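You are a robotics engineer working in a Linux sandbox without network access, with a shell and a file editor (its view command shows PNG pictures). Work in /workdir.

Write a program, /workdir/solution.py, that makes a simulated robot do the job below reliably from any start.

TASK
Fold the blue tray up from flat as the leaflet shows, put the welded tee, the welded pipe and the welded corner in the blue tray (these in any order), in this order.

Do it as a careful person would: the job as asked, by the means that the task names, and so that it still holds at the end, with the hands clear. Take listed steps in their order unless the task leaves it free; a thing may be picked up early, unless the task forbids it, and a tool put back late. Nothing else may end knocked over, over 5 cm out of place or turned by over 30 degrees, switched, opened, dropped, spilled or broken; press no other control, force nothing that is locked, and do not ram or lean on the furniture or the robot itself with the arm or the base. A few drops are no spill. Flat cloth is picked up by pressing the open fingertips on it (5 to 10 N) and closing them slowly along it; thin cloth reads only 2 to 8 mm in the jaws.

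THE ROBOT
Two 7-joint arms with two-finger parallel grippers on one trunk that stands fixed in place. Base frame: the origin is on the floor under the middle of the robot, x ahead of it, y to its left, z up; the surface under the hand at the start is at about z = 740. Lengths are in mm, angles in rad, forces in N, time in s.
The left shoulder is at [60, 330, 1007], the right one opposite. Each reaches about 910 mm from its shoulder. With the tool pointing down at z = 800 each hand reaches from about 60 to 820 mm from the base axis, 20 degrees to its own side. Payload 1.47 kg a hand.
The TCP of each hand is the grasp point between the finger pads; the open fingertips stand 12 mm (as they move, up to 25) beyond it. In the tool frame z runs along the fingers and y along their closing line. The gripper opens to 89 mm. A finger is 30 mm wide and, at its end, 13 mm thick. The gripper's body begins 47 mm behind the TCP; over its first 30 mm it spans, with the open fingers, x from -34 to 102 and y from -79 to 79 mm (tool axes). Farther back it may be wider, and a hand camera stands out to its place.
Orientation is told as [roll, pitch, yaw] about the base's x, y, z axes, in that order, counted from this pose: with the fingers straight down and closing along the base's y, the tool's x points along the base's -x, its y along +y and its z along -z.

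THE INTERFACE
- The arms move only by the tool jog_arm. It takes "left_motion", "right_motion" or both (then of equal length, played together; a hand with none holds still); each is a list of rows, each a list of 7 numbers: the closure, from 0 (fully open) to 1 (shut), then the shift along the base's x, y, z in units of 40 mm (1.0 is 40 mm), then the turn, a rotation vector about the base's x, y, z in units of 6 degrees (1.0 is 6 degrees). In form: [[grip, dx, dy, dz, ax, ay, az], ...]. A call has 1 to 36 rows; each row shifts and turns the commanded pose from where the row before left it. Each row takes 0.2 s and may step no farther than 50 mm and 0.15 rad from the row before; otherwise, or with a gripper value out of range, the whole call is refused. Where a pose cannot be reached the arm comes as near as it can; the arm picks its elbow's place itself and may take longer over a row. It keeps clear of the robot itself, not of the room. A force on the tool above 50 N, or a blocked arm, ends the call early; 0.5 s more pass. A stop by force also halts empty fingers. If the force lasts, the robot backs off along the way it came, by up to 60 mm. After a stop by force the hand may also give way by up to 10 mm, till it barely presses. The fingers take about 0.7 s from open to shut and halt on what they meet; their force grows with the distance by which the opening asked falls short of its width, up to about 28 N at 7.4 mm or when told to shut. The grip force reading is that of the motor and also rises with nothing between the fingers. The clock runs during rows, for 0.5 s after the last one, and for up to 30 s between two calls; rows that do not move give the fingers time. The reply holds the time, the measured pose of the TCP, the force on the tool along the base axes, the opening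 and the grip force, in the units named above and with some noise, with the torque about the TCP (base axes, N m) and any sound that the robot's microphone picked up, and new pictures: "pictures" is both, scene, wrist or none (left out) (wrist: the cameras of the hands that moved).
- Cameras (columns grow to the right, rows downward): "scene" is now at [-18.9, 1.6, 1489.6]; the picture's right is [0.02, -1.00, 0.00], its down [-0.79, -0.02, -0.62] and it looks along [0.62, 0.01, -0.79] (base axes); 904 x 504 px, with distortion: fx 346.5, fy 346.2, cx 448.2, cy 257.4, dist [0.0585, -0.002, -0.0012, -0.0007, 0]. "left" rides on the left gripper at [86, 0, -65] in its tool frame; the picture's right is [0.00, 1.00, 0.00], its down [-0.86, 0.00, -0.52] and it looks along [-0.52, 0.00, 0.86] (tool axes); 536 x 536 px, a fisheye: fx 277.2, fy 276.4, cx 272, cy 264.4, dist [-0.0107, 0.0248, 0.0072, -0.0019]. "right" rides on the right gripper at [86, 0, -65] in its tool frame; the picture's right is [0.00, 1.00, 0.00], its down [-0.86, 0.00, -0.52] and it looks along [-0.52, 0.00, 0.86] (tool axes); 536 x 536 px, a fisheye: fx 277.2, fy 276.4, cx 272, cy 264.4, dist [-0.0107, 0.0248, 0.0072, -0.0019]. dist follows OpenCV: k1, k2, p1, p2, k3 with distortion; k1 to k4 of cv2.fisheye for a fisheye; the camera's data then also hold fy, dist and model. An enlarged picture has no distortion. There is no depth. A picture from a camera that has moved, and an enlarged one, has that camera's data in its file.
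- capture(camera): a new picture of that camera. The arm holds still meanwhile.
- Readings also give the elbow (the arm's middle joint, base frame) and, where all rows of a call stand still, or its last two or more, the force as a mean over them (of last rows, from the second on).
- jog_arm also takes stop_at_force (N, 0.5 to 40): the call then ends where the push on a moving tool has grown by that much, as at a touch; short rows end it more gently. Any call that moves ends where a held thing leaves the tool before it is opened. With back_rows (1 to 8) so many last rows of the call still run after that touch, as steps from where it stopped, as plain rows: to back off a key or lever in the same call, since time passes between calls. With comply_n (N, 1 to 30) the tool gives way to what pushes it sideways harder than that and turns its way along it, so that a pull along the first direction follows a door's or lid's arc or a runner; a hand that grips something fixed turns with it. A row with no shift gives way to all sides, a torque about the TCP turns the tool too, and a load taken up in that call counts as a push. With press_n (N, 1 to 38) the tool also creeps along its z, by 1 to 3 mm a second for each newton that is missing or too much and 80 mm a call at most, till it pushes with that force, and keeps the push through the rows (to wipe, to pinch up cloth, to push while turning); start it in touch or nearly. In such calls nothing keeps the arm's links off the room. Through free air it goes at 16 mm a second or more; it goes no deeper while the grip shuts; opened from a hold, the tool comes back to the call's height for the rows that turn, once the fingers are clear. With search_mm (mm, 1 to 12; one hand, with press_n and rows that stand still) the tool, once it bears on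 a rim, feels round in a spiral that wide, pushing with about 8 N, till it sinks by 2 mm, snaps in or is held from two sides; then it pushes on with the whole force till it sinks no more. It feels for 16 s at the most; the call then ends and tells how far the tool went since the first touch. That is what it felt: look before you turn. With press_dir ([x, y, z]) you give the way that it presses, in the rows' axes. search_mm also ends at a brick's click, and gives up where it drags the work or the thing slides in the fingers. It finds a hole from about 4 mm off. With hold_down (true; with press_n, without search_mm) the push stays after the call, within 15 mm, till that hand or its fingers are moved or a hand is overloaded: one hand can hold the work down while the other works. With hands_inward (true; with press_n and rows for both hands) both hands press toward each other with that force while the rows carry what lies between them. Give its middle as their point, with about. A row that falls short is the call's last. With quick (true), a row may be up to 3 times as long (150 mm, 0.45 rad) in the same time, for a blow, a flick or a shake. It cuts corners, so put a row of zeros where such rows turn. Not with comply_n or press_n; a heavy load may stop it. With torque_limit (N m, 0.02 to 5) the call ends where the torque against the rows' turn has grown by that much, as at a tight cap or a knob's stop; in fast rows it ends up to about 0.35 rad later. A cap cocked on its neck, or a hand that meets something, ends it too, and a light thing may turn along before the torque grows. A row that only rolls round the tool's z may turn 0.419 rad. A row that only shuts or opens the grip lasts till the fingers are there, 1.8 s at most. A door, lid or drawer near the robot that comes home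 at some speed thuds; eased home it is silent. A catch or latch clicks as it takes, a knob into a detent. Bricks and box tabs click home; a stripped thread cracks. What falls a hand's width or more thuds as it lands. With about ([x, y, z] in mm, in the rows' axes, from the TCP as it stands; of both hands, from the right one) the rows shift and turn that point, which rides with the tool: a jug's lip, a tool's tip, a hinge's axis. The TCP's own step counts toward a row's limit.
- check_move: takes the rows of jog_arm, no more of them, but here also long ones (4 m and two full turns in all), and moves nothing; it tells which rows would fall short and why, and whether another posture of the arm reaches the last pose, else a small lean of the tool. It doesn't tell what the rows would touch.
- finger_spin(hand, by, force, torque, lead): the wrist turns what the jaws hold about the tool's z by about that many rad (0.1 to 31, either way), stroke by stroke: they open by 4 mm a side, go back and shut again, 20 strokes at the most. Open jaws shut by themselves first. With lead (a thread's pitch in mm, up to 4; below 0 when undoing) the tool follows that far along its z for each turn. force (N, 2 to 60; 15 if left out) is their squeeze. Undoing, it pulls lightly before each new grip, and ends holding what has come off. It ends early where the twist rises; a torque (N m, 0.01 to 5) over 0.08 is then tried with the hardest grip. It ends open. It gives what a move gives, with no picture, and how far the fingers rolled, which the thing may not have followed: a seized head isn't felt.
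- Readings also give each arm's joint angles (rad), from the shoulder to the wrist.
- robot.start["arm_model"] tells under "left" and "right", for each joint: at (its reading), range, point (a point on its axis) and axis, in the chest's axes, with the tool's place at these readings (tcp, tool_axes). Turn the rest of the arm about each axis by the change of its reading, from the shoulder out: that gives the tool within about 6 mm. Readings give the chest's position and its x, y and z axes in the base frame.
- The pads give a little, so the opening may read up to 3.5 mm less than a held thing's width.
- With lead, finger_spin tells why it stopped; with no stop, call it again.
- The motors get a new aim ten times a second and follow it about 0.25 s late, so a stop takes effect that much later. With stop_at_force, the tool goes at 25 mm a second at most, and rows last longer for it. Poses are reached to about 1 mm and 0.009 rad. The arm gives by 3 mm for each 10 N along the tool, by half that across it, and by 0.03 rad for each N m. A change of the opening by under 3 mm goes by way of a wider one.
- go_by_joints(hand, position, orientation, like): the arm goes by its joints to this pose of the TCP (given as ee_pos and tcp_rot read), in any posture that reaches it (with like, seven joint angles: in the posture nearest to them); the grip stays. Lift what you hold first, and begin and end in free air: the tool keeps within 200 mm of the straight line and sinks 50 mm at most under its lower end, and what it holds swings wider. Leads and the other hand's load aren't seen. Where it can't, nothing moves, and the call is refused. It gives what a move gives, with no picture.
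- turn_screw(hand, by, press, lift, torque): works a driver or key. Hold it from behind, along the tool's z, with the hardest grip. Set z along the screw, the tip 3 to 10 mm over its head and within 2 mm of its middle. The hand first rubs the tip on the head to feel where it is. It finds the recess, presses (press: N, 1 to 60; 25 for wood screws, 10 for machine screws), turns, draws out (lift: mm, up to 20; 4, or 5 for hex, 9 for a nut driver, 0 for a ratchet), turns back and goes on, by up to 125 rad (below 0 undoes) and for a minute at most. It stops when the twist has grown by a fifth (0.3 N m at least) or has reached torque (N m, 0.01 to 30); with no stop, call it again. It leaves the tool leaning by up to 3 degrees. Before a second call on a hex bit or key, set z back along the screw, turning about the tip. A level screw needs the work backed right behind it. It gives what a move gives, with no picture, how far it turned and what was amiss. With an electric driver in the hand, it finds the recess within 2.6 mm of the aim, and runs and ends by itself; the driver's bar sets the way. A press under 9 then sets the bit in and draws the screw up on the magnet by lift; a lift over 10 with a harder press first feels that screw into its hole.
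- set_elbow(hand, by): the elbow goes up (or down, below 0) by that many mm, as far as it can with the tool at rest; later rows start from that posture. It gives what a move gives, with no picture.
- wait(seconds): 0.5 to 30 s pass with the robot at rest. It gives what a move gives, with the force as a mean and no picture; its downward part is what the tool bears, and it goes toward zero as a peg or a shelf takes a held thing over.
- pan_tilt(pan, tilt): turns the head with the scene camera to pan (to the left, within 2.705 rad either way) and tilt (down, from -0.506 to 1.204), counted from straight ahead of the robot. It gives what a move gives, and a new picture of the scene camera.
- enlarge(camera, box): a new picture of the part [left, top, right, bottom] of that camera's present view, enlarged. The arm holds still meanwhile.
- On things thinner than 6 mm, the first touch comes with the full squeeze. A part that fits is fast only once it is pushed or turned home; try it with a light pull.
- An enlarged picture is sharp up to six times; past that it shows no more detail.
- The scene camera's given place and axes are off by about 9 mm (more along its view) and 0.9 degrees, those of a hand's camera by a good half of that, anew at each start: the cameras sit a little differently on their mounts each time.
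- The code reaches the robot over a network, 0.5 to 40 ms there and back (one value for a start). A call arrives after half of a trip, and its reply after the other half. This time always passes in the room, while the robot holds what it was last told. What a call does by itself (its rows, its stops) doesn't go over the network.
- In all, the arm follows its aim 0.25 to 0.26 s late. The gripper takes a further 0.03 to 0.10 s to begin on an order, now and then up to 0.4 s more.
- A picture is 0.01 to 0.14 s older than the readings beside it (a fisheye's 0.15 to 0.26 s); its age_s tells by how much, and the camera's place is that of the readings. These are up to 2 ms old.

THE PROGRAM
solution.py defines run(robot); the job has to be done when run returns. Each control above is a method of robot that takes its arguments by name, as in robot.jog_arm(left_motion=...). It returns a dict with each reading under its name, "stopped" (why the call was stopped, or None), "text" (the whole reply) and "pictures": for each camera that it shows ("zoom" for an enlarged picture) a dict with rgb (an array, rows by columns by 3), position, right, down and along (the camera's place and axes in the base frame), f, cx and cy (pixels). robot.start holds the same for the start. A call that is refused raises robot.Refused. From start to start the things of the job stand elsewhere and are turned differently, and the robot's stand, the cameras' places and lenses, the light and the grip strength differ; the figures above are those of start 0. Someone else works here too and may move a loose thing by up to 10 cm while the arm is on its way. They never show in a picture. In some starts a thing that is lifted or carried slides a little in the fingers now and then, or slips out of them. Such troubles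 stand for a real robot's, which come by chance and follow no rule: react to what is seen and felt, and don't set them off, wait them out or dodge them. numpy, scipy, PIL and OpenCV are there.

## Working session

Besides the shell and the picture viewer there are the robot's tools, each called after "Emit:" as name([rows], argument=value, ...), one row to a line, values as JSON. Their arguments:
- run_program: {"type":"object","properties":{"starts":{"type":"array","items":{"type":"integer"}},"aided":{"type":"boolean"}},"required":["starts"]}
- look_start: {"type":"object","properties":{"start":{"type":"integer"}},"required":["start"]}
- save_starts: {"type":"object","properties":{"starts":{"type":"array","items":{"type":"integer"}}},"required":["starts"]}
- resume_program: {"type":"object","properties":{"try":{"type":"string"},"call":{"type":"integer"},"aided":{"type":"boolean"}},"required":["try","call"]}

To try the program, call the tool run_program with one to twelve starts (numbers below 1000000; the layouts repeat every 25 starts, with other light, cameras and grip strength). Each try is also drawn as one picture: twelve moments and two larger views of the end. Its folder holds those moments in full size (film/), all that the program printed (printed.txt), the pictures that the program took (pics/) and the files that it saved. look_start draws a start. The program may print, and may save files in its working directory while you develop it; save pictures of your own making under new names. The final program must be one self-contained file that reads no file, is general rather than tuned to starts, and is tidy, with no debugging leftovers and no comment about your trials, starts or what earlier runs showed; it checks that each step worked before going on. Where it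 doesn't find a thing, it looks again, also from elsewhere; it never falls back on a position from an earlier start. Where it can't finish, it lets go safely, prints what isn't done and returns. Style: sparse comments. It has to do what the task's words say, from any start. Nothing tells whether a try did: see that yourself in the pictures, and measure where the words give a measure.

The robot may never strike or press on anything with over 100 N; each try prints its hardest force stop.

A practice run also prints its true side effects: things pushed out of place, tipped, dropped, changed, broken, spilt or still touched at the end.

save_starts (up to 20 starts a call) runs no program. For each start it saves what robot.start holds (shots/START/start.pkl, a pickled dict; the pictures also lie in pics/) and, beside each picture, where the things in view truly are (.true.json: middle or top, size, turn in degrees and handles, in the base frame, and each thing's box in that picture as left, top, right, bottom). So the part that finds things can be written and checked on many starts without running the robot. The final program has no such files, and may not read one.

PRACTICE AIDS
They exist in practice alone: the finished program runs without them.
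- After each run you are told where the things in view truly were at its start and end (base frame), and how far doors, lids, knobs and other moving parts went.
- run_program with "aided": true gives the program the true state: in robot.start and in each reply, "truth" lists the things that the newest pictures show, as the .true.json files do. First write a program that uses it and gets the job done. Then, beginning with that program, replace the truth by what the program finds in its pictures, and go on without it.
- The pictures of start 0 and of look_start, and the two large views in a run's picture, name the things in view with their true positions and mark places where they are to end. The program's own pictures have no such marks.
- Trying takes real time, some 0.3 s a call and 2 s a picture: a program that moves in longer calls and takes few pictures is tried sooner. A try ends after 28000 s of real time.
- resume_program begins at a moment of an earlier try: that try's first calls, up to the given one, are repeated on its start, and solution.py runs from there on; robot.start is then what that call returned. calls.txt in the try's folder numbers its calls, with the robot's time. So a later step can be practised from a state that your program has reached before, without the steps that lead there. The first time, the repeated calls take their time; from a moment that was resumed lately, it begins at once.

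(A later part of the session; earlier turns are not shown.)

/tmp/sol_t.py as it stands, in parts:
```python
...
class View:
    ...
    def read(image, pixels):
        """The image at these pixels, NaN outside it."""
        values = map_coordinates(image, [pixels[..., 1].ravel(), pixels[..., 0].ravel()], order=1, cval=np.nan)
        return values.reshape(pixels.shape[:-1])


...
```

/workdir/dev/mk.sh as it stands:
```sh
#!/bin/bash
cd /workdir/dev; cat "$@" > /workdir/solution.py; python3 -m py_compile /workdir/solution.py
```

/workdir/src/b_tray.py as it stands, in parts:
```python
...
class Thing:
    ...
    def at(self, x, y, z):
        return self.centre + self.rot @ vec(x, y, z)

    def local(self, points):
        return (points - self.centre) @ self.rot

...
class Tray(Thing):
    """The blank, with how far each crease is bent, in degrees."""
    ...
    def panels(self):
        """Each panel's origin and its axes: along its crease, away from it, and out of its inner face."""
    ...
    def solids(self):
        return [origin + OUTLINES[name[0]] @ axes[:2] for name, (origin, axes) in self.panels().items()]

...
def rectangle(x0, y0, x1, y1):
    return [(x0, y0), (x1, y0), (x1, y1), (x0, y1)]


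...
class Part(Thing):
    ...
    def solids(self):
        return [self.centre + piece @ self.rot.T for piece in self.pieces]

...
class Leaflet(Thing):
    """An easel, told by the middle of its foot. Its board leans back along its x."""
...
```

```bash
cd /workdir/src; cat b_tray.py c_eyes.py; cat ../dev/d_free_090.py
```

```text
# The blank, in its own axes: x across the tray, y along it. Sides (x) and ends (y) are told by their sign.
HALF_WIDTH, HALF_LENGTH, CARD = 66.5, 108.0, 3.0
WALL, OUTER, STRIP, INNER = 63.0, 63.5, 7.0, 60.5
EAR_HINGE = 105.0
WALL_EDGE = HALF_WIDTH + WALL
FLAP_EDGE = HALF_LENGTH + OUTER + STRIP + INNER
SIGNS = (1, -1)
CREASES = ([('wall', s) for s in SIGNS] + [('ear', s, e) for s in SIGNS for e in SIGNS]
           + [(name, e) for name in ('outer', 'strip', 'inner') for e in SIGNS])


class Thing:
    """Something that lies on the table at x and y, turned by yaw degrees."""

    def __init__(self, x, y, yaw):
        self.centre, self.yaw, self.rot = vec(x, y, TABLE), yaw, rz(yaw)

    def at(self, x, y, z):
        return self.centre + self.rot @ vec(x, y, z)

    def local(self, points):
        return (points - self.centre) @ self.rot

    def moved(self, x, y, yaw):
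        other = copy.copy(self)
        Thing.__init__(other, x, y, yaw)
        return other

    def pose(self):
        return vec(*self.centre[:2], self.yaw)

    def shifted(self, shift):
        return self.moved(*(self.pose() + shift))


class Tray(Thing):
    """The blank, with how far each crease is bent, in degrees."""
    colour, radius = 'blue', 150

    def __init__(self, x, y, yaw, bend=None):
        super().__init__(x, y, yaw)
        self.bend = bend or dict.fromkeys(CREASES, 0.0)

    def flap(self, end):
        """The slope of the inner wall: 0 when flat, 270 when it hangs down inside."""
        return sum(self.bend[name, end] for name in ('outer', 'strip', 'inner'))

    def hidden(self):
        """The creases that are rolled into an end wall; only then does it stay upright."""
        return [c for c in CREASES if c[0] in ('ear', 'strip', 'inner') and self.bend['outer', c[-1]] > 80]

    def bent(self, bend):
        return Tray(*self.centre[:2], self.yaw, {**self.bend, **bend})

    def panels(self):
        """Each panel's origin and its axes: along its crease, away from it, and out of its inner face."""
        x, y, z = self.rot.T

        def hinged(origin, along, out, normal, angle):
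            c, s = cos(angle), sin(angle)
            return origin, np.array([along, out * c + normal * s, normal * c - out * s])

        middle = self.centre + z * CARD / 2
        frames = {('floor',): (middle, self.rot.T)}
        for s in SIGNS:
            origin, axes = frames['wall', s] = hinged(middle + s * HALF_WIDTH * x, y, s * x, z, self.bend['wall', s])
            for e in SIGNS:
                frames['ear', s, e] = hinged(origin + e * EAR_HINGE * y, axes[1], e * y, axes[2], self.bend['ear', s, e])
            origin, axes = middle, np.array([x, s * y, z])
            for name, length in (('outer', HALF_LENGTH), ('strip', OUTER), ('inner', STRIP)):
                origin, axes = frames[name, s] = hinged(origin + length * axes[1], *axes, self.bend[name, s])
        return frames

    def solids(self):
        return [origin + OUTLINES[name[0]] @ axes[:2] for name, (origin, axes) in self.panels().items()]

    def covers(self, point):
        """Whether a point lies well within the flat blank."""
        x, y = np.abs(self.local(point)[:2])
        return (x < WALL_EDGE - 12 and y < 155) or (x < 52 and y < FLAP_EDGE - 12)

    def points(self):
        return np.vstack([origin + RIMS[name[0]][:, :2] @ axes[:2] for name, (origin, axes) in self.panels().items()])


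def rim(corners, spacing=6):
    """Points along a polygon's sides, each with the way that its side runs."""
    corners = np.array(corners, float)
    points = []
    for start, stop in zip(corners, np.roll(corners, -1, axis=0)):
        count = int(norm(stop - start) / spacing)
        points += [[*(start + (stop - start) * (i + 0.5) / count), *(stop - start) / norm(stop - start)]
                   for i in range(count)]
    return np.array(points)


def rectangle(x0, y0, x1, y1):
    return [(x0, y0), (x1, y0), (x1, y1), (x0, y1)]


OUTLINES = {'floor': rectangle(-HALF_WIDTH, -HALF_LENGTH, HALF_WIDTH, HALF_LENGTH),
            'wall': rectangle(-106.3, -1.5, 106.3, WALL),
            'ear': [(3.8, -1.5), (60.9, -1.5), (58.3, 37.5), (45, 62.2), (7.1, 62.2), (3.8, 58.1)],
            'outer': rectangle(-67.3, -1.5, 67.3, OUTER + 1.3),
            'strip': rectangle(-63.3, -1.5, 63.3, STRIP + 1.5),
            'inner': [(-63.3, 0), (63.3, 0), (60, INNER), (-60, INNER)]}
RIMS = {name: rim(corners) for name, corners in OUTLINES.items()}
RIMS['floor'] = np.vstack([rim(rectangle(35.5 * s - 14, 101.5 * e - 2.4, 35.5 * s + 14, 101.5 * e + 2.4)[::-1])
                           for s in SIGNS for e in SIGNS])


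# Each part is a prism: its length, the convex pieces of its profile, and the rolls in which it can lie (None: on end).
PRISMS = {'tee': (56, [rectangle(-20, -18, 20, -12), rectangle(-3, -12, 3, 18)], (0, 119.5, None)),
          'pipe': (40, [[(16.2 * cos(a), 16.2 * sin(a)) for a in range(0, 360, 20)]], (None, 0)),
          'corner': (36, [rectangle(-20, -20, 20, -14), rectangle(-20, -14, -14, 20)], (None, 0, 225))}
LEAVES = {'tee': [(0, 6, 0, 6)], 'corner': [(9, -17, 90, 6), (-17, 9, 0, 6)],
          'pipe': [(0, 0, yaw, 32) for yaw in range(0, 180, 30)]}


class Part(Thing):
    colour, radius = 'steel', 25

    def __init__(self, name, roll, x, y, yaw):
        super().__init__(x, y, yaw)
        self.name, self.roll = name, roll
        self.length, profile, rolls = PRISMS[name]
        self.usual = roll == rolls[0]
        lie = np.eye(3) if roll is None else rx(90) @ rz(roll)
        pieces = [np.array([(*corner, z) for corner in piece for z in (-self.length / 2, self.length / 2)]) @ lie.T
                  for piece in profile]
        low, high = np.vstack(pieces).min(axis=0), np.vstack(pieces).max(axis=0)
        self.pieces = [piece - ((low[0] + high[0]) / 2, 0, low[2]) for piece in pieces]
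        self.height = high[2] - low[2]

    def solids(self):
        return [self.centre + piece @ self.rot.T for piece in self.pieces]

    def points(self):
        shares = np.linspace(0, 1, 5)[:, None, None, None]
        return np.vstack([(shares * s + (1 - shares) * s[:, None]).reshape(-1, 3) for s in self.solids()])

    def grasps(self):
        """Where the fingertips may close on it: the point between them, the heading of their line, the width."""
        if self.roll is None:
            return [(self.at(x, y, self.height - 25), self.yaw + yaw, width) for x, y, yaw, width in LEAVES[self.name]]
        by_ends = self.at(0, 0, 4), self.yaw + 90, self.length
        if self.name == 'corner' and self.roll == 0:
            by_ends = self.at(-8, 0, 4), *by_ends[1:]
        if self.name == 'corner':
            return [by_ends]
        if self.name == 'pipe':
            return [(self.at(0, 0, 5), self.yaw, 32), by_ends]
        return [(self.at(0, 0, 13), self.yaw, 6), by_ends] if self.usual else [by_ends]


class Leaflet(Thing):
    """An easel, told by the middle of its foot. Its board leans back along its x."""
    HALF, DEPTH, SLOPE, LEAN = 210, 193, 297, 27

    def points(self):
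        return np.array([self.at(up * sin(self.LEAN), y, up * cos(self.LEAN))
                         for up in np.linspace(0, self.SLOPE, 20) for y in np.linspace(-self.HALF, self.HALF, 29)])

    def solids(self):
        base = [self.at(self.DEPTH, s * self.HALF, 0) for s in SIGNS]
        return [np.vstack([self.points()[[0, 28, -29, -1]], base])]


class Eyes:
    """Takes the pictures and keeps what is known of the cameras' errors."""

    def __init__(self, arms):
        self.arms = arms
        self.errors = {camera: np.zeros(6) for camera in CAMERAS}
        self.lenses = dict(arms.state['pictures'])
        self.mounts = {}
        for hand in HANDS:
            (place, rot), lens = arms.pose(hand), self.lenses[hand]
            self.mounts[hand] = (lens['position'] - place) @ rot, camera_axes(lens) @ rot

    def turn_head(self, pan, tilt):
        self.lenses.update(self.arms.call('pan_tilt', pan=pan, tilt=tilt)['pictures'])

    def zoom(self, camera, points, grain=2.0):
        """An enlarged view of the part of a camera's picture that holds these points."""
        lens = self.lenses[camera]
        place, axes = lens['position'], camera_axes(lens)
        if camera in HANDS:
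            (origin, rot), (offset, axes) = self.arms.pose(camera), self.mounts[camera]
            place, axes = origin + rot @ offset, axes @ rot.T
        local = (points - place) @ axes.T
        off_axis = norm(local[:, :2]) + 1e-6
        angle = np.minimum(np.arctan2(off_axis, local[:, 2]), 1.4)
        radius = lens['f'] * (angle if camera in HANDS else np.tan(angle))
        pixels = local[:, :2] * (radius / off_axis)[:, None] + (lens['cx'], lens['cy'])
        size = vec(*lens['rgb'].shape[1::-1])
        box = *np.clip(pixels.min(axis=0), 0, size - 40), *np.clip(pixels.max(axis=0), 40, size)
        picture = self.arms.call('enlarge', camera=camera, box=[int(v) for v in box])['pictures']['zoom']
        return View(camera, picture, self.errors[camera], points.mean(axis=0), grain)

    def around(self, camera, points, margin, grain=2.0):
        shifts = margin * np.vstack([np.eye(3), -np.eye(3)])
        return self.zoom(camera, np.vstack([np.vstack(points) + shift for shift in shifts]), grain)

    def wide(self, camera='scene'):
        return self.zoom(camera, np.array([(x, y, TABLE) for x in (310, 950) for y in (-620, 620)]))

    def search(self, tray):
        """Looks for the tray all over the table."""
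        views = [self.wide()]
        tries = (tray.moved(x, y, yaw) for x in range(400, 800, 40) for y in range(-360, 361, 40) for yaw in range(-90, 90, 15))
        return climb(max(tries, key=lambda t: likeness(t, views)), views, (16, 8, 4, 2))

    def measure(self, tray):
        """With both hands at rest: where the tray is and how it is bent, starting from what is expected."""
        for _ in range(4):
            views = [self.around(camera, tray.solids(), 35) for camera in CAMERAS]
            start, tray = tray, read_tray(tray, views)
            if coverage(tray, views) < 0.75:
                tray = self.search(start)
            elif norm(tray.centre - start.centre) < 25:
                return tray
        raise GiveUp('the tray is not to be seen')

    def calibrate(self, tray, roving=HANDS):
        """Looks at the flat blank from many sides and corrects the cameras so that their pictures agree."""
        views = [self.around(camera, tray.solids(), 25) for camera in CAMERAS]
        for hand in roving:
            side = SIDE[hand]
            middle = vec(min(tray.centre[0], 520), side * max(side * tray.centre[1], -40), TABLE + 210)
            for yaw in (10 * side, 110 * side):
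                self.arms.move(hand, (middle - rz(yaw) @ vec(80, 0, 0) + (0, 60 * side, 0), rz(yaw) @ DOWN, 0), *STILL * 2)
                views.append(self.around(hand, tray.solids(), 25))
            self.arms.rest(hand)
        return fit_tray(tray, views, self.errors, (25, 16, 10, 6, 3, 1.5, 1.5))

    def find_parts(self, table, known, names):
        """With both hands at rest: those of the named parts that lie on the table."""
        parts, names, checked = [], list(names), []
        for camera in CAMERAS:
            wide = self.wide(camera) if names else None
            while names and (places := [place for place in table.blobs(wide, known + parts)
                                        if all(norm(place - other) > 10 for other in checked)]):
                checked.append(place := places[0])
                views = [self.around(c, [place], 70, 0.8) for c in ('scene', nearer_hand(place))]
                part = read_part(names, place, views)
                if coverage(part, views) > 0.6 and all(norm(part.centre - p.centre) > 25 for p in parts):
                    parts.append(part)
                    names.remove(part.name)
        return parts


SLOT_X, SLOT_Y = 35.5, 101.5


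def under(tray, leaflet, margin=10):
    """The blank's rim points that lie behind the leaflet's foot, or nearly so, in the leaflet's axes."""
    points = leaflet.local(tray.points())
    return points[(points[:, 0] > -margin) & (np.abs(points[:, 1]) < leaflet.HALF + margin)]


def find_slots(view, tray, end):
    """The blank, moved to where a close view shows the two slots at one end of its floor."""
    grid = np.stack(np.meshgrid(np.arange(-85, 86.0), SLOT_Y * end + np.arange(-40, 41.0), CARD), axis=-1)[:, :, 0]
    tint = cv2.blur(np.nan_to_num(view.read(view.tint, view.project(tray.centre + grid @ tray.rot.T))), (27, 3))
    dip = np.minimum(np.roll(tint, 6, axis=0), np.roll(tint, -6, axis=0)) - tint
    wide = cv2.dilate(dip, np.ones((3, 1)))
    pairs = np.minimum(wide[:, :-71], wide[:, 71:])[8:-8]
    if pairs.max() < 0.15 * np.median(tint):
        raise Trouble('the slots are not to be seen')
    row, column = np.unravel_index(np.argmax(pairs), pairs.shape)
    near, far = (grid[row + 6 + np.argmax(dip[row + 6:row + 11, c]), c] for c in (column, column + 71))
    turned = tray.shifted((0, 0, heading(far - near) / 2))
    return turned.shifted((*(tray.at(*(near + far) / 2) - turned.at(0, SLOT_Y * end, CARD))[:2], 0))


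class Edge:
    """A hand that leans outward, told by the middle of its fingertips' lowest edge. Its camera is below or above."""

    def __init__(self, arms, hand, out, lean, width, below=True):
        self.arms, self.hand, self.grip, self.yaw = arms, hand, closure(width), heading(-out)
        self.tilt = ry(-lean) @ rz(0 if below else 180) @ DOWN
        self.corner = vec(15 if below else -15, 0, finger_length(self.grip))

    def pose(self, point, drawn_back=0):
        rot = rz(self.yaw) @ self.tilt
        return point - rot @ (self.corner + UP * drawn_back), rot, self.grip

    def where(self):
        place, rot = self.arms.pose(self.hand)
        return place + rot @ self.corner

    def force(self):
        return self.arms.force(self.hand)

    def twist(self):
        """The torque about the upright through the edge's middle, in N mm."""
        lever = self.where() - self.arms.pose(self.hand)[0]
        return 1000 * self.arms.state[self.hand + '_torque'][2] - np.cross(lever, self.force())[2]

    def corrected(self, force):
        """The way to an aim that changes the force on the edge by so much."""
        step = -0.8 * self.arms.give(self.hand, force)
        place, rot = self.arms.aim[self.hand]
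        return [self.pose(place + rot @ self.corner + step * min(1, 12 / norm(step)))]


def body(pose):
    boxes = [np.stack(np.meshgrid(*(np.linspace(*span, 6) for span in box)), axis=-1) for box in HAND_BODY]
    return pose[0] + np.reshape(boxes, (-1, 3)) @ pose[1].T


class Tug:
    """One hand holds the leaflet back, the other draws the blank out from under it, by its slots or by friction."""

    def __init__(self, arms, eyes, tray, table, home):
        self.arms, self.eyes, self.tray, self.table, self.home = arms, eyes, tray, table, home
        self.leaflet = table.leaflet
        self.pinch = under(tray, self.leaflet)[:, 1].mean()
        facing = tray.rot[:, 1] @ self.leaflet.rot[:, 0]
        self.end, self.slotted = -np.sign(facing), abs(facing) > 0.55
        self.plan()

    def holds(self):
        """Where the blank may be taken, the best place first."""
        if self.slotted:
            return [self.tray.at(0, SLOT_Y * self.end, CARD)]
        spots = [self.leaflet.at(-x, self.pinch + y, CARD) for x in range(130, 260, 10) for y in range(-100, 101, 10)]
        return sorted((spot for spot in spots if self.room(spot) > 25),
                      key=lambda spot: 1.5 * abs(self.leaflet.local(spot)[1] - self.pinch) - self.room(spot))

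    def room(self, spot):
        """How far both fingers can slide away from the leaflet on the blank."""
        return next(d for d in range(0, 600, 5)
                    if not all(self.tray.covers(spot + self.leaflet.rot @ vec(-d, 40 * s, 0)) for s in SIGNS))

    def post(self, gap=0, height=14):
        """Where the holding hand stands at the leaflet's foot."""
        return self.leaflet.at(-gap, np.clip(self.pinch, -140, 140), height)

    def plan(self):
        arms, back = self.arms, self.leaflet.rot[:, 0]
        out = self.tray.rot[:, 1] * self.end if self.slotted else -back
        for self.spot in self.holds():
            first = nearer_hand(400 * out - self.post())
            for hand in first, OTHER[first]:
                self.hook = Edge(arms, hand, out, 22 if self.slotted else 30, 56)
                self.fence = Edge(arms, OTHER[hand], -back, 35, OPENING, False)
                if (clearance(self.hook.pose(self.spot), body(self.way_in()[-1])) > 18
                        and arms.reaches(self.fence.hand, *self.way_in(), self.fence.pose(self.post(-10)))):
                    return
        raise Trouble('the leaflet is out of reach')

    def way_in(self):
        side = SIDE[self.fence.hand]
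        return [(vec(540, 330 * side, 960), rz(100 * side) @ DOWN, 0), *(self.fence.pose(self.post(30, z)) for z in (150, 16))]

    def aside(self, point):
        return self.hook.pose(point + (0, 110 * SIDE[self.hook.hand], 0), 100)

    def sight(self):
        points = [self.tray.at(s * 50, SLOT_Y * self.end, 0) for s in SIGNS]
        self.tray = find_slots(self.eyes.around(self.hook.hand, points, 45, 1), self.tray, self.end)
        self.spot = self.tray.at(0, SLOT_Y * self.end, CARD)

    def bear(self, seconds, ways):
        """Moves hands that bear on things and lets their forces settle. False if a jolt ended either early."""
        try:
            self.arms.both(ways, step=4)
        except Trouble:
            return False
        if self.arms.call('wait', seconds=seconds)['stopped']:
            self.arms.aim.update({hand: self.arms.pose(hand) for hand in ways})
            return False
        return True

    def take_hold(self):
        """Sets the fingertips down, just inside the slots if it is by them."""
        arms, hook = self.arms, self.hook
        arms.move(self.fence.hand, *self.way_in())
        back = self.leaflet.rot[:, 0] * np.clip(self.leaflet.local(self.home.at(0, self.pinch, 0))[0], 0, 30)
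        self.leaflet, self.tray, self.spot = self.leaflet.shifted(back), self.tray.shifted(back), self.spot + back
        arms.move(self.fence.hand, self.fence.pose(self.post()), step=8)
        arms.move(hook.hand, self.aside(self.spot), hook.pose(self.spot, 40))
        arms.settle(*HANDS)
        way = [hook.pose(self.spot - arms.give(hook.hand, UP * 10))]
        if self.slotted:
            self.sight()
            for _ in range(2):
                out = self.tray.rot[:, 1] * self.end
                hook.yaw = heading(-out)
                arms.move(hook.hand, hook.pose(self.spot - out * 10 + UP * 14), step=20)
                self.sight()
            way = [hook.pose(self.spot + out * d - arms.give(hook.hand, UP * force - out * pull))
                   for d, force, pull in ((-7, 0, 0), (-7, 7, 0), (2, 9, 3))]
        self.bear(0.5, {hook.hand: way})

    def draw(self):
        """Pulls as square to the leaflet as a line between the holding fingers allows, while the blank swings round."""
        arms, hook, fence, axes = self.arms, self.hook, self.fence, self.leaflet.rot
        start = taut = hook.where()
        began, strength, room = arms.state['clock'], 0.5, 110 if self.slotted else self.room(self.spot)
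        while (arms.state['clock'] < began + ROUND and norm(hook.where() - taut) < 40
               and (start - hook.where()) @ axes[:, 0] < room and self.table.margin(hook.where()) > 10):
            (pull, lateral, press), held = hook.force() @ axes, max(0, -fence.force() @ axes[:, 0])
            if held > 10 * strength:
                taut = hook.where()
            pull_to = pull + np.clip(strength * (PULL if self.slotted else 25) - pull, -12, 12)
            press_to = 7 + 0.4 * pull_to if self.slotted else min(35, 22 + pull_to)
            span, across, _ = (self.post() - hook.where()) @ axes
            lateral_to = pull_to * (across - np.clip(across, -25, 25)) / span
            if abs(self.leaflet.local(hook.where())[1] - self.pinch) < 25:
                lateral_to = np.clip(lateral, -3, 3)
            change = vec(pull_to - pull, np.clip(lateral_to - lateral, -6, 6), press_to - press)
            hook.yaw += np.clip(hook.twist() / 500, -2, 2)
            calm = self.bear(1 if norm(change) > 5 else 5 if norm(change) > 2.5 else 15, {
                fence.hand: [fence.pose(self.post() - arms.give(fence.hand, axes @ vec(-0.6, 0, 0.55) * held))],
                hook.hand: hook.corrected(axes @ change)})
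            strength = min(1, strength + 0.15) if calm else max(0.4, strength - 0.2)
            WATCH_TUG(self, strength)
        WATCH_TUG(self, strength, 'end slack %.0f run %.0f/%d edge %.0f' % (norm(hook.where() - taut), (start - hook.where()) @ axes[:, 0], room, self.table.margin(hook.where())))

    def let_go(self):
        arms, hook, fence = self.arms, self.hook, self.fence
        for _ in range(3):
            self.bear(0.5, {edge.hand: edge.corrected(UP * 2 - edge.force()) for edge in (hook, fence)})
        arms.both({edge.hand: [edge.pose(edge.where() + UP * 5, 25)] for edge in (hook, fence)}, step=10)
        arms.move(hook.hand, self.aside(hook.where()))
        arms.move(fence.hand, *self.way_in()[1::-1])


def tug(arms, eyes, tray, table, home):
    hands = Tug(arms, eyes, tray, table, home)
    hands.take_hold()
    hands.draw()
    hands.let_go()
```

```bash
cd /workdir/src; cat c_see.py; sed -n 1,110p d_fold.py
```

```text
CAMERAS = ('scene', *HANDS)


def camera_axes(picture):
    return np.array([picture[key] for key in ('right', 'down', 'along')])


class View:
    """An undistorted picture of the place round a point, corrected by its camera's error: a turn and a shift."""

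    def __init__(self, camera, picture, error, point, grain):
        self.camera, self.picture, self.grain = camera, picture, grain
        self.correct(error)
        self.pixel = (point - self.place) @ self.axes[2] / picture['f']
        self.shrink = self.pixel / grain
        rgb = cv2.GaussianBlur(picture['rgb'].astype(np.float32), (0, 0), 0.8)
        self.light = rgb.sum(axis=2) + 30
        self.tint = rgb[..., 2] - rgb[..., 0]
        self.blue = self.tint / self.light
        hue = self.tint / (self.light - 20)
        grey = (hue - min(np.percentile(hue, 15), -0.12) - 0.058) / 0.04
        self.bright = self.light / np.percentile(self.light[hue <= np.percentile(hue, 30)], 70)
        self.classes = {'blue': (self.blue - 0.1) / 0.05,
                        'wood': np.minimum(-grey, (self.bright - 0.66) / 0.1),
                        'paper': np.minimum(grey, (self.bright - 0.8) / 0.1),
                        'steel': np.minimum(np.minimum(grey, (0.15 - hue) / 0.03), (0.95 - self.bright) / 0.1)}
        self.areas = {name: cv2.resize(np.clip(self.classes[name], -1, 1), None, None, self.shrink, self.shrink,
                                       cv2.INTER_AREA) for name in ('blue', 'steel')}

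    def correct(self, error):
        self.axes = turn(np.radians(error[:3])) @ camera_axes(self.picture)
        self.place = self.picture['position'] + error[3:] @ self.axes

    def project(self, points):
        local = (points - self.place) @ self.axes.T
        centre = self.picture['cx'], self.picture['cy']
        return local[..., :2] / np.maximum(local[..., 2:], 1) * self.picture['f'] + centre

    def ground(self, pixel, height):
        """The point that a pixel shows, at that height over the table."""
        ray = vec(*(vec(*pixel) - (self.picture['cx'], self.picture['cy'])), self.picture['f']) @ self.axes
        return self.place + ray * (TABLE + height - self.place[2]) / ray[2]

    def silhouette(self, solids):
        mask = np.zeros(self.areas['blue'].shape, np.uint8)
        for solid in solids:
            corners = np.int32(np.clip((self.project(solid) + 0.5) * self.shrink - 0.5, -3000, 3000) * 16)
            cv2.fillConvexPoly(mask, cv2.convexHull(corners), 1, shift=4)
        return mask

    @staticmethod
    def read(image, pixels):
        """The image at these pixels, NaN outside it."""
        values = map_coordinates(image, [pixels[..., 1].ravel(), pixels[..., 0].ravel()], order=1, cval=np.nan)
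        return values.reshape(pixels.shape[:-1])


def rim_points(view, frames, names):
    """The rims of the faces that the panels turn to a camera: points, and the ways that their sides run and face."""
    points, runs, outs = [], [], []
    for name in names:
        (origin, axes), samples = frames[name], RIMS[name[0]]
        face = np.sign((view.place - origin) @ axes[2]) * CARD / 2
        points.append(origin + samples[:, :2] @ axes[:2] + face * axes[2])
        runs.append(samples[:, 2:] @ axes[:2])
        outs.append(samples[:, 2:] @ [-axes[1], axes[0]])
    return np.vstack(points), np.vstack(runs), np.vstack(outs)


def visible_rims(view, frames, names):
    """The rim points' pixels, their outward normals in the picture, and which of them no other panel hides."""
    points, runs, outs = rim_points(view, frames, names)
    pixels = view.project(points)
    normals = (view.project(points + runs) - pixels)[:, ::-1] * (1, -1)
    normals /= norm(normals)[:, None] + 1e-9
    across = np.sum(normals * (view.project(points + outs) - pixels), axis=1) * view.pixel
    seen = np.abs(across) > 0.15
    for name, (origin, axes) in frames.items():
        eye, local = axes @ (view.place - origin), (points - origin) @ axes.T
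        share = local[:, 2] / (local[:, 2] - eye[2] + 1e-9)
        hit = local[:, :2] + share[:, None] * (eye[:2] - local[:, :2])
        outline = np.array(OUTLINES[name[0]])
        seen &= ~((share > 0) & (share < 1) & np.all((hit > outline.min(0)) & (hit < outline.max(0)), axis=1))
    return pixels, normals * np.sign(across)[:, None], seen


def match_edges(tray, view, reach):
    """For the visible rim points, where the blue ends within so many mm: indices, pixels and normals."""
    frames = tray.panels()
    pixels, normals, seen = visible_rims(view, frames, frames)
    span = int(reach / view.pixel) + 2
    steps = np.arange(-span, span + 1.0)
    probes = pixels[:, None] + steps[:, None] * normals[:, None]
    blue, tint = np.clip(view.read(view.blue, probes), -0.05, 0.3), view.read(view.tint, probes)
    drop, slope = np.nan_to_num(blue[:, :-2] - blue[:, 2:]), np.nan_to_num(tint[:, :-2] - tint[:, 2:])
    best = np.argmax((drop * np.abs(slope))[:, 1:-1] * (1 - 0.5 * np.abs(steps[2:-2]) / span), axis=1) + 1
    before, peak, after = (slope[np.arange(len(drop)), best + i] for i in (-1, 0, 1))
    offset = steps[best + 1] + np.clip(0.5 * (before - after) / np.minimum(before - 2 * peak + after, -1e-6), -1, 1)
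    found = np.flatnonzero(seen & (drop.max(axis=1) > 0.05) & (peak > 0))
    return found, (pixels + offset[:, None] * normals)[found], normals[found]


def fit_tray(tray, views, errors=None, reaches=(6, 3, 1.5)):
    """Draws the model's rims onto the pictures' edges. Given the mounts' errors, it corrects those too."""
    cameras = list(errors or ())

    def apply(values):
        for view in views if errors else ():
            view.correct(values[3 + len(CREASES):].reshape(-1, 6)[cameras.index(view.camera)])
        return tray.shifted(values[:3]).bent(dict(zip(CREASES, values[3:])))

    def misfit(values):
        frames = apply(values).panels()
        gaps = [np.sum((view.project(rim_points(view, frames, frames)[0][found]) - pixels) * normals, axis=1) * view.pixel
                for view, (found, pixels, normals) in zip(views, matches)]
        return np.r_[np.arcsinh(np.hstack(gaps) / (0.25 * reach)), (values - prior) / spread]

    prior = np.r_[0, 0, 0, [tray.bend[c] for c in CREASES], np.zeros(6 * len(cameras))]
    bends = [0.01 if c in tray.hidden() else 3 if c[0] == 'strip' else 8 for c in CREASES]
    spread = np.r_[50, 50, 20, bends, [0.6, 0.6, 0.6, 4, 4, 4] * len(cameras)]
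    values = np.r_[prior[:3 + len(CREASES)], np.ravel([errors[c] for c in cameras])]
    for reach in reaches:
        matches = [match_edges(apply(values), view, reach) for view in views]
        values = least_squares(misfit, values, x_scale=spread, max_nfev=5).x
    for camera, error in zip(cameras, values[3 + len(CREASES):].reshape(-1, 6)):
        errors[camera] = error
    return apply(values)


def likeness(thing, views):
    """The area of the thing's own colour that its model covers, less the other area that it covers."""
    solids = thing.solids()
    return sum(cv2.sumElems(v.areas[thing.colour] * v.silhouette(solids))[0] * v.grain ** 2 for v in views)


def coverage(thing, views):
    """The share of the model's picture that has the thing's colour."""
    return np.mean(np.hstack([v.areas[thing.colour][v.silhouette(thing.solids()) > 0] > 0 for v in views] + [False]))


def climb(thing, views, sizes):
    """Shifts and turns a model, by steps of these sizes, till it fits best."""
    best, steps = likeness(thing, views), np.diag([1, 1, 57 / thing.radius])
    for size in sizes:
        before = None
        while best != before:
            before = best
            for step in size * np.vstack([steps, -steps]):
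                other = thing.shifted(step)
                score = likeness(other, views)
                if score > best:
                    thing, best = other, score
    return thing


def edge_evidence(tray, views, ear):
    """How many of an ear's free rim points lie on an edge of any kind, less a share of those that don't."""
    frames, evidence = tray.panels(), 0
    for view in views:
        pixels, normals, seen = visible_rims(view, frames, [ear])
        seen &= RIMS['ear'][:, 1] > 8
        probes = pixels[seen, None] + np.linspace(-3, 3, 5)[:, None] / view.pixel * normals[seen, None]
        layers = np.clip(view.read(view.blue, probes) / 0.2, 0, 1), np.log(view.read(view.light, probes))
        evidence += np.nansum(np.minimum(np.abs(np.diff(layers)).sum(axis=(0, 2)) / 0.6, 1) - 0.4)
    return evidence


def best_bend(tray, options, score, margin):
    """The tray bent in the way that scores best; a change has to show clearly."""
    return max([tray] + [tray.bent(bend) for bend in options], key=lambda t: score(t) + margin * (t is tray))


def read_tray(tray, views):
    """Tries the panels at all their angles, one after the other, and then fits the whole."""
    def flap(end, outer, rest):
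        strip = max(0, 0.5 * (rest - 25))
        return {('outer', end): outer, ('strip', end): strip, ('inner', end): rest - strip}

    for sign in SIGNS * 2:
        tray = climb(tray, views, (16, 8, 4, 2))
        tray = best_bend(tray, [{('wall', sign): a} for a in range(0, 112, 3)], lambda t: likeness(t, views), 300)
        flaps = [flap(sign, a, b) for a in range(0, 91, 6) for b in range(0, min(2 * a + 70, 181), 10)]
        tray = best_bend(tray, flaps, lambda t: likeness(t, views), 300)
    tray = fit_tray(tray.bent(dict.fromkeys(tray.hidden(), 90)), views, reaches=(6, 3))
    for ear in [c for c in CREASES if c[0] == 'ear' and tray.bend['wall', c[1]] > 45 and c not in tray.hidden()]:
        tray = best_bend(tray, [{ear: a} for a in range(0, 126, 3)], lambda t: edge_evidence(t, views, ear), 6)
    return fit_tray(tray, views, reaches=(3, 1.5))


def read_part(names, point, views):
    """Which of the parts lies near a point, and how."""
    def merit(part):
        return likeness(part, views) * (1 if part.usual else 0.93)

    tries = []
    for name in names:
        for roll in PRISMS[name][2]:
            start = climb(Part(name, roll, *point[:2], 0), views, (8,))
            turned = [climb(start.shifted((0, 0, yaw)), views, (4,)) for yaw in range(0, 360, 45)]
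            tries += [climb(part, views, (2, 1)) for part in sorted(turned, key=merit)[-2:]]
    return climb(max(tries, key=merit), views, (1, 0.5))


def read_contents(tray, view, expected):
    """The parts that a view from above shows in the tray, trying first those that were put there."""
    area = view.areas['steel']
    area[view.silhouette([np.array([tray.at(s * 62, e * 99, z) for s in SIGNS for e in SIGNS for z in (0, 30)])]) == 0] = -1
    found, expected = [], list(expected)
    while names := [name for name in PRISMS if all(name != part.name for part in found)]:
        if expected:
            part = climb(expected.pop(), [view], (8, 4, 2, 1))
            if coverage(part, [view]) < 0.33:
                continue
        else:
            row, column = np.unravel_index(np.argmax(cv2.blur(area, (25, 25))), area.shape)
            part = read_part(names, view.ground(vec(column, row) / view.shrink, 20), [view])
            if coverage(part, [view]) < 0.4:
                break
        found.append(part)
        area[view.silhouette(part.solids()) > 0] = -0.3
    return found


def patches(mask, share):
    """Those patches of a mask that have at least a share of the largest one's area."""
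    _, labels, stats, _ = cv2.connectedComponentsWithStats(cv2.morphologyEx(np.uint8(mask), cv2.MORPH_OPEN, np.ones((5, 5))))
    areas = np.r_[0, stats[1:, cv2.CC_STAT_AREA]]
    return (areas >= max(1, share * areas.max()))[labels]


class Table:
    """The table top's outline and the leaflet on it, from a wide view."""

    def __init__(self, view):
        grid = np.stack(np.meshgrid(np.arange(240, 1000, 2.0), np.arange(-700, 700, 2.0), TABLE), axis=-1)[:, :, 0]
        pixels = view.project(grid)
        self.outline = cv2.convexHull(np.float32(grid[patches(view.read(view.classes['wood'], pixels) > 0, 0.2)][:, :2]))
        on_top = cv2.fillConvexPoly(np.zeros(grid.shape[:2], np.uint8), np.int32((self.outline - grid[0, 0, :2]) / 2), 1)
        paper = grid[patches((view.read(view.classes['paper'], pixels) > 0) & (on_top > 0), 1)]
        self.leaflet = None
        if len(paper) > 2000:
            def foot(yaw):
                local = paper @ rz(yaw)
                return local[local[:, 0] < np.percentile(local[:, 0], 0.1) + 8]

            yaw = max(np.arange(-45, 45, 0.5), key=lambda a: len(foot(a)))
            leaflet = Leaflet(*(rz(yaw) @ foot(yaw).min(axis=0))[:2], yaw)
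            eye, rays, normal = leaflet.local(view.place), (paper - view.place) @ leaflet.rot, ry(leaflet.LEAN)[:, 0]
            board = eye - rays * (eye @ normal / (rays @ normal))[:, None]
            sides = np.percentile(board[board[:, 2] < 40, 1], (0.5, 99.5))
            self.leaflet = leaflet.moved(*leaflet.at(0, sides.mean(), 0)[:2], yaw)

    def margin(self, point):
        """How far inside the table's edge a point lies."""
        return cv2.pointPolygonTest(self.outline, (float(point[0]), float(point[1])), True)

    def front(self, y):
        return next(x for x in range(240, 1000) if self.margin((x, y)) > 0)

    def blobs(self, view, known):
        """The places on the table where a view shows steel that no known thing accounts for, the largest first."""
        size = np.ones([int(7 / view.grain) | 1] * 2)
        hidden = cv2.dilate(view.silhouette([solid for thing in known for solid in thing.solids()]), size)
        mask = cv2.morphologyEx(np.uint8((view.areas['steel'] > 0) & (hidden == 0)), cv2.MORPH_OPEN, size)
        _, _, stats, middles = cv2.connectedComponentsWithStats(mask)
        areas = stats[:, cv2.CC_STAT_AREA] * view.grain ** 2
        places = [view.ground(middles[i] / view.shrink, 18) for i in np.argsort(-areas) if i and 100 < areas[i] < 12000]
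        return [place for place in places if self.margin(place) > 5]


class Pair:
    """Both hands, shut, facing each other across the blank. The left one stands toward the yaw."""

    def __init__(self, arms, centre, yaw, mirrored):
        self.arms, self.mirrored = arms, mirrored
        self.floor = dict.fromkeys(HANDS, 0.0)
        self.bias = {h: np.zeros(2) for h in HANDS}
        self.put(centre, yaw)

    def put(self, centre, yaw):
        self.centre = centre
        self.out = {h: rz(yaw) @ vec(SIDE[h], 0, 0) for h in HANDS}
        self.axes = {'left': rz(yaw) @ DOWN, 'right': rz(yaw - 180 * self.mirrored) @ DOWN}

    def corner(self, hand):
        return vec(-15 * np.sign(self.axes[hand][:, 0] @ self.out[hand]), 0, 24.5)

    def pose(self, hand, x, z, push=0, lift=0, lean=1, roll=0):
        """The fingertips' inner edge x out from the centre and z up, bearing the forces push and lift."""
        out = self.out[hand]
        rot = turn(-out * np.radians(roll)) @ turn(np.cross(UP, out) * np.radians(lean)) @ self.axes[hand]
        place = self.centre + out * x + UP * (z + self.floor[hand]) - rot @ self.corner(hand)
        return place - self.arms.give(hand, out * push + UP * lift), rot, 1

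    def move(self, *way, **how):
        self.arms.both({h: [self.pose(h, *w) for w in way] for h in HANDS}, **how)

    def where(self, hand):
        place, rot = self.arms.pose(hand)
        offset = place + rot @ self.corner(hand) - self.centre
        return offset @ self.out[hand], offset[2] - self.floor[hand]

    def squeeze(self):
        return np.mean([self.arms.force(h) @ self.out[h] for h in HANDS])

    def land(self, x):
        """Sets the fingertips on the table; one beyond its edge stays a little below it."""
        for hand in HANDS:
            self.arms.move(hand, self.pose(hand, x, 130))
        self.move((x, 25))
        self.arms.settle(*HANDS)
        self.move((x, 8), step=20)
        depth = dict.fromkeys(HANDS, -0.5)
        for _ in range(3):
            self.arms.both({h: [self.pose(h, x, depth[h], lift=3)] * 4 for h in HANDS}, step=5)
            free = [h for h in HANDS if self.arms.force(h)[2] < 2]
            if not free:
                break
            for hand in free:
                depth[hand] -= 2
        for hand in HANDS:
            self.floor[hand] += 0 if hand in free else self.where(hand)[1]

    def track(self, x, z, push, lift=0):
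        """Moves both hands, then corrects their aims toward the squeeze and the height that were asked."""
        self.arms.both({h: [self.pose(h, x + self.bias[h][0], z + self.bias[h][1], push, lift)] * 3 for h in HANDS},
                       step=4)
        off_middle = (self.where('left')[0] - self.where('right')[0]) / 2
        for hand in HANDS:
            self.bias[hand][0] += np.clip(0.42 * (self.squeeze() - push) - 0.7 * off_middle * SIDE[hand], -3, 3)
            if z > 0:
                self.bias[hand][1] += np.clip(0.7 * (z - self.where(hand)[1]), -2, 2)


def carry(arms, tray, stations):
    """Slides the flat blank through (x, y, yaw) stations, squeezed between two opposite edges."""
    across = abs(tray.yaw) > 35
    edge, push = (WALL_EDGE, 15) if across else (FLAP_EDGE, 9)
    first = (tray.yaw + (0 if across else 90)) % 180
    offset = vec(0, 40 * across, 0)
    pair = Pair(arms, tray.centre + rz(first) @ offset, first, True)
    pair.land(edge + 14)
    pair.move((edge + 2, 0, 0, 1.5), step=4)
    for _ in range(3):
        pair.track(edge, 0, push, 2)
    for x, y, yaw in stations:
        if pair.squeeze() < push / 4:
            break
        now = first + yaw - tray.yaw
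        pair.put(vec(x, y, TABLE) + rz(now) @ offset, now)
        arms.both({h: [pair.pose(h, edge + pair.bias[h][0], 0, push, 2)] for h in HANDS}, step=6, swing=0.04)
        pair.track(edge, 0, push, 2)
    pair.move((edge + 10, 2), step=5)
    pair.move((edge + 10, 130))


def prise(pair, hinge, first_push, stages):
    """Squeezes two opposite edges and lifts them by friction till their creases yield."""
    edge = hinge + WALL
    pair.land(edge + 12)
    pair.move((edge + 2, 0, 0, 1.5), step=4)
    pair.track(edge, 0, first_push, 1.5)
    pair.track(edge, 7, first_push)
    for angle, push, lift in stages:
        pair.track(hinge + WALL * cos(angle), WALL * sin(angle) - angle / 15, push, lift)
    x, z = hinge + WALL * cos(angle), WALL * sin(angle)
    pair.move((x - 1, z - 4), (edge + 8, z - 6), (edge + 14, z), step=6)
    pair.move((edge + 14, 130))


def prise_walls(arms, tray, attempt):
    more = 4 * attempt
    prise(Pair(arms, tray.centre, tray.yaw, False), HALF_WIDTH, 12,
          ((7, 25 + more, 0), (14, 25 + more, 1), (22, 23 + more, 4), (31, 18 + more, 5)))


def prise_flaps(arms, tray, attempt):
    more = 2 * attempt
```

View /workdir/start0/pics/000_scene.png

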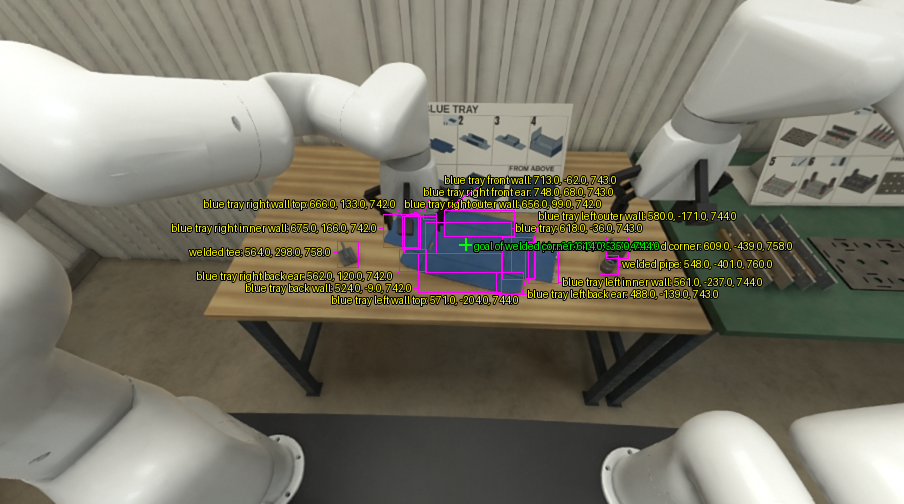

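```bash
cd /workdir/src; cat x_jam.py | head -50; cat y_truth.py; cat dev.sh mk.sh; cat ../dev/lg.sh; cat > /tmp/lay.py <<'E'
import sys; sys.path.insert(0,'/workdir')
exec(open('/workdir/src/a_base.py').read()); exec(open('/workdir/src/b_tray.py').read())
L={0:(618,-36,-16,754,-96,1),3:(519,-134,86,698,-149,-4),4:(575,10,49,775,-15,9),8:(591,93,62,751,-10,3),9:(564,167,-44,745,104,6),14:(591,7,-15,767,22,9.5),17:(648,-38,2,730,11,13.5),18:(551,49,-59,726,-123,8),19:(666,-18,2,795,-78,15),21:(599,113,-70,743,-13,-2),22:(597,22,-48,787,-27,8.5)}
tiles=[]
for k,v in L.items():
    t=Tray(*v[:3]); l=Leaflet(*v[3:]); im=np.full((400,440,3),255,np.uint8)
    P=lambda p:np.int32(np.c_[220-(p[:,1]-0)*.55,400-(p[:,0]-280)*.55])
    cv2.polylines(im,[P(np.array([l.at(x,y,0) for x,y in rectangle(0,-210,193,210)]))],True,(0,0,200),1)
    txt=[]
    for n,s in zip(t.panels(),t.solids()):
        cv2.polylines(im,[P(s)],True,(200,80,0),1)
        q=l.local(s); d=q[:,0].max()
        if d>-3: txt.append('%s%.0f'%(n[0][0],d))
    cv2.putText(im,'%d: '%k+' '.join(txt),(5,20),0,.55,(0,0,0),1); tiles.append(im)
tiles.append(np.full_like(tiles[0],255))
cv2.imwrite('/tmp/lay.png',np.vstack([np.hstack(tiles[i:i+4]) for i in (0,4,8)]))
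E
python3 /tmp/lay.py
```

```text
def rel(arms, tag='', cams=('scene',)):
    for c in cams: arms.call('capture', camera=c)
    t = true_tray(); L = TRUTH.pop('leaflet', None)
    print(arms.n, tag, 't=%.0f' % arms.state['clock'], *['%s %s %s' % (h[0], arms.pose(h)[0] - (0, 0, 740), arms.force(h)) for h in HANDS],
          '| T %d %d %d' % (*t.centre[:2], t.yaw), *[''.join(map(str, k)) + '=%.0f' % v for k, v in t.bend.items() if abs(v) > 3], (L['centre'], L['yaw']) if L else '')
    return t
def topview(job, name, x0=950, x1=330, y0=420, y1=-420, k=1.2):
    v = job.eyes.zoom('scene', np.array([(x, y, TABLE) for x in (x0, x1) for y in (y0, y1)]))
    X, Y = np.meshgrid(np.arange(x0, x1, -k), np.arange(y0, y1, -k), indexing='ij')
    uv = v.project(np.stack([X, Y, X * 0 + 742], -1)).astype('f4')
    cv2.imwrite(name, cv2.remap(v.picture['rgb'], uv[..., 0], uv[..., 1], cv2.INTER_CUBIC)[..., ::-1])
def poker(hand, point, way, lean, force=0, lift=0, arms=None):
    """closed fingers; the leading bottom edge at point; way = horizontal push direction"""
    yaw = wrist_yaw(hand, point, heading(way) + 90)
    rot = turn(np.cross(UP, way) * -np.radians(lean)) @ rz(yaw) @ DOWN
    corner = vec(15 * np.sign(rot[:, 0] @ way), 0, 24.5)
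    place = point - rot @ corner
    if arms: place = place - arms.give(hand, -way * force + UP * lift)
    return place, rot, 1
def clip(poly, axis, sign, bound):
    out = []
    for a, b in zip(poly, np.roll(poly, -1, axis=0)):
        da, db = sign * (a[axis] - bound), sign * (b[axis] - bound)
        if da >= 0: out.append(a)
        if da * db < 0: out.append(a + (b - a) * da / (da - db))
    return np.array(out).reshape(-1, 2)
def overlaps(t, l):
    res = {}
    for n, s in zip(t.panels(), t.solids()):
        p = l.local(s)[:, :2]
        for axis, sign, bound in ((0, 1, 0), (1, 1, -l.HALF), (1, -1, l.HALF)): p = clip(p, axis, sign, bound) if len(p) else p
        if len(p): res[n] = p
    return res
def true_leaflet():
    t = TRUTH['leaflet']; yaw = wrap(t['yaw'] + 90, 180)
    return Leaflet(*(vec(*t['centre']) - rz(yaw) @ vec(94, 0, 0))[:2], yaw)
def rel(arms, tag='', cams=('scene',)):
    for c in cams: arms.call('capture', camera=c)
    t = true_tray(); l = true_leaflet() if 'leaflet' in TRUTH else None
    print(arms.n, tag, 't=%.0f' % arms.state['clock'], *['%s %s %s' % (h[0], arms.pose(h)[0] - (0, 0, 740), np.round(arms.force(h)).astype(int)) for h in HANDS],
          '| T %d %d %d' % (*t.centre[:2], t.yaw), *[''.join(map(str, k)) + '=%.0f' % v for k, v in t.bend.items() if abs(v) > 4],
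          *(['L %d %d %d |' % (*l.centre[:2], l.yaw)] + ['%s:%.0f' % (''.join(map(str, n))[:1] + ''.join(map(str, n[1:])), p[:, 0].max()) for n, p in overlaps(t, l).items()] if l else []))
    return t, l


def true_tray(T=None):
    T = T or TRUTH
    b = T['blue tray']; t = Tray(*b['centre'][:2], wrap(b['yaw'] - 90, 180))
    for n, v in T.items():
        if 'now' not in v or not n.startswith(('left', 'right', 'front', 'back')): continue
        e = 1 if n.startswith('left') else -1; s = 1 if 'back' in n else -1
        if abs(wrap(b['yaw'] + 90 - t.yaw)) > 90: e, s = -e, -s
        k = ('ear', s, e) if 'ear' in n else ('outer', e) if 'outer' in n else ('inner', e) if 'inner' in n else ('strip', e) if 'top' in n else ('wall', s)
        t.bend[k] = v['now']
    return t
def show(t):
    b = t.bend
    return '%.1f %.1f %.1f W %.0f %.0f E+ %.0f %.0f E- %.0f %.0f F+ %.0f %.0f %.0f F- %.0f %.0f %.0f' % (*t.centre[:2], t.yaw, b['wall', 1], b['wall', -1], b['ear', 1, 1], b['ear', -1, 1], b['ear', 1, -1], b['ear', -1, -1], *[b[n, e] for e in SIGNS for n in ('outer', 'strip', 'inner')])
#!/bin/bash
cd /workdir/src; ./mk.sh a_base.py b_tray.py c_see.py c_eyes.py d_fold.py d_free.py e_parts.py f_job.py z_dbg.py y_truth.py x_job.py x_jam.py x_run.py
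#!/bin/bash
cd /workdir/src; cat "$@" > /workdir/solution.py; python3 -m py_compile /workdir/solution.py
#!/bin/bash
r=$1; n=$2; shift 2
for s in "$@"; do echo "#### $s"; grep -v '>> ' /workdir/runs/${r}_start$s/log.txt | sed -E 's/stopped in row [^;]*; the commanded pose is?( now the measured one)? ?/BLK /g; s/(STOP )+/S /; s/  +/ /g' | cut -c1-165 | head -$n; done
```

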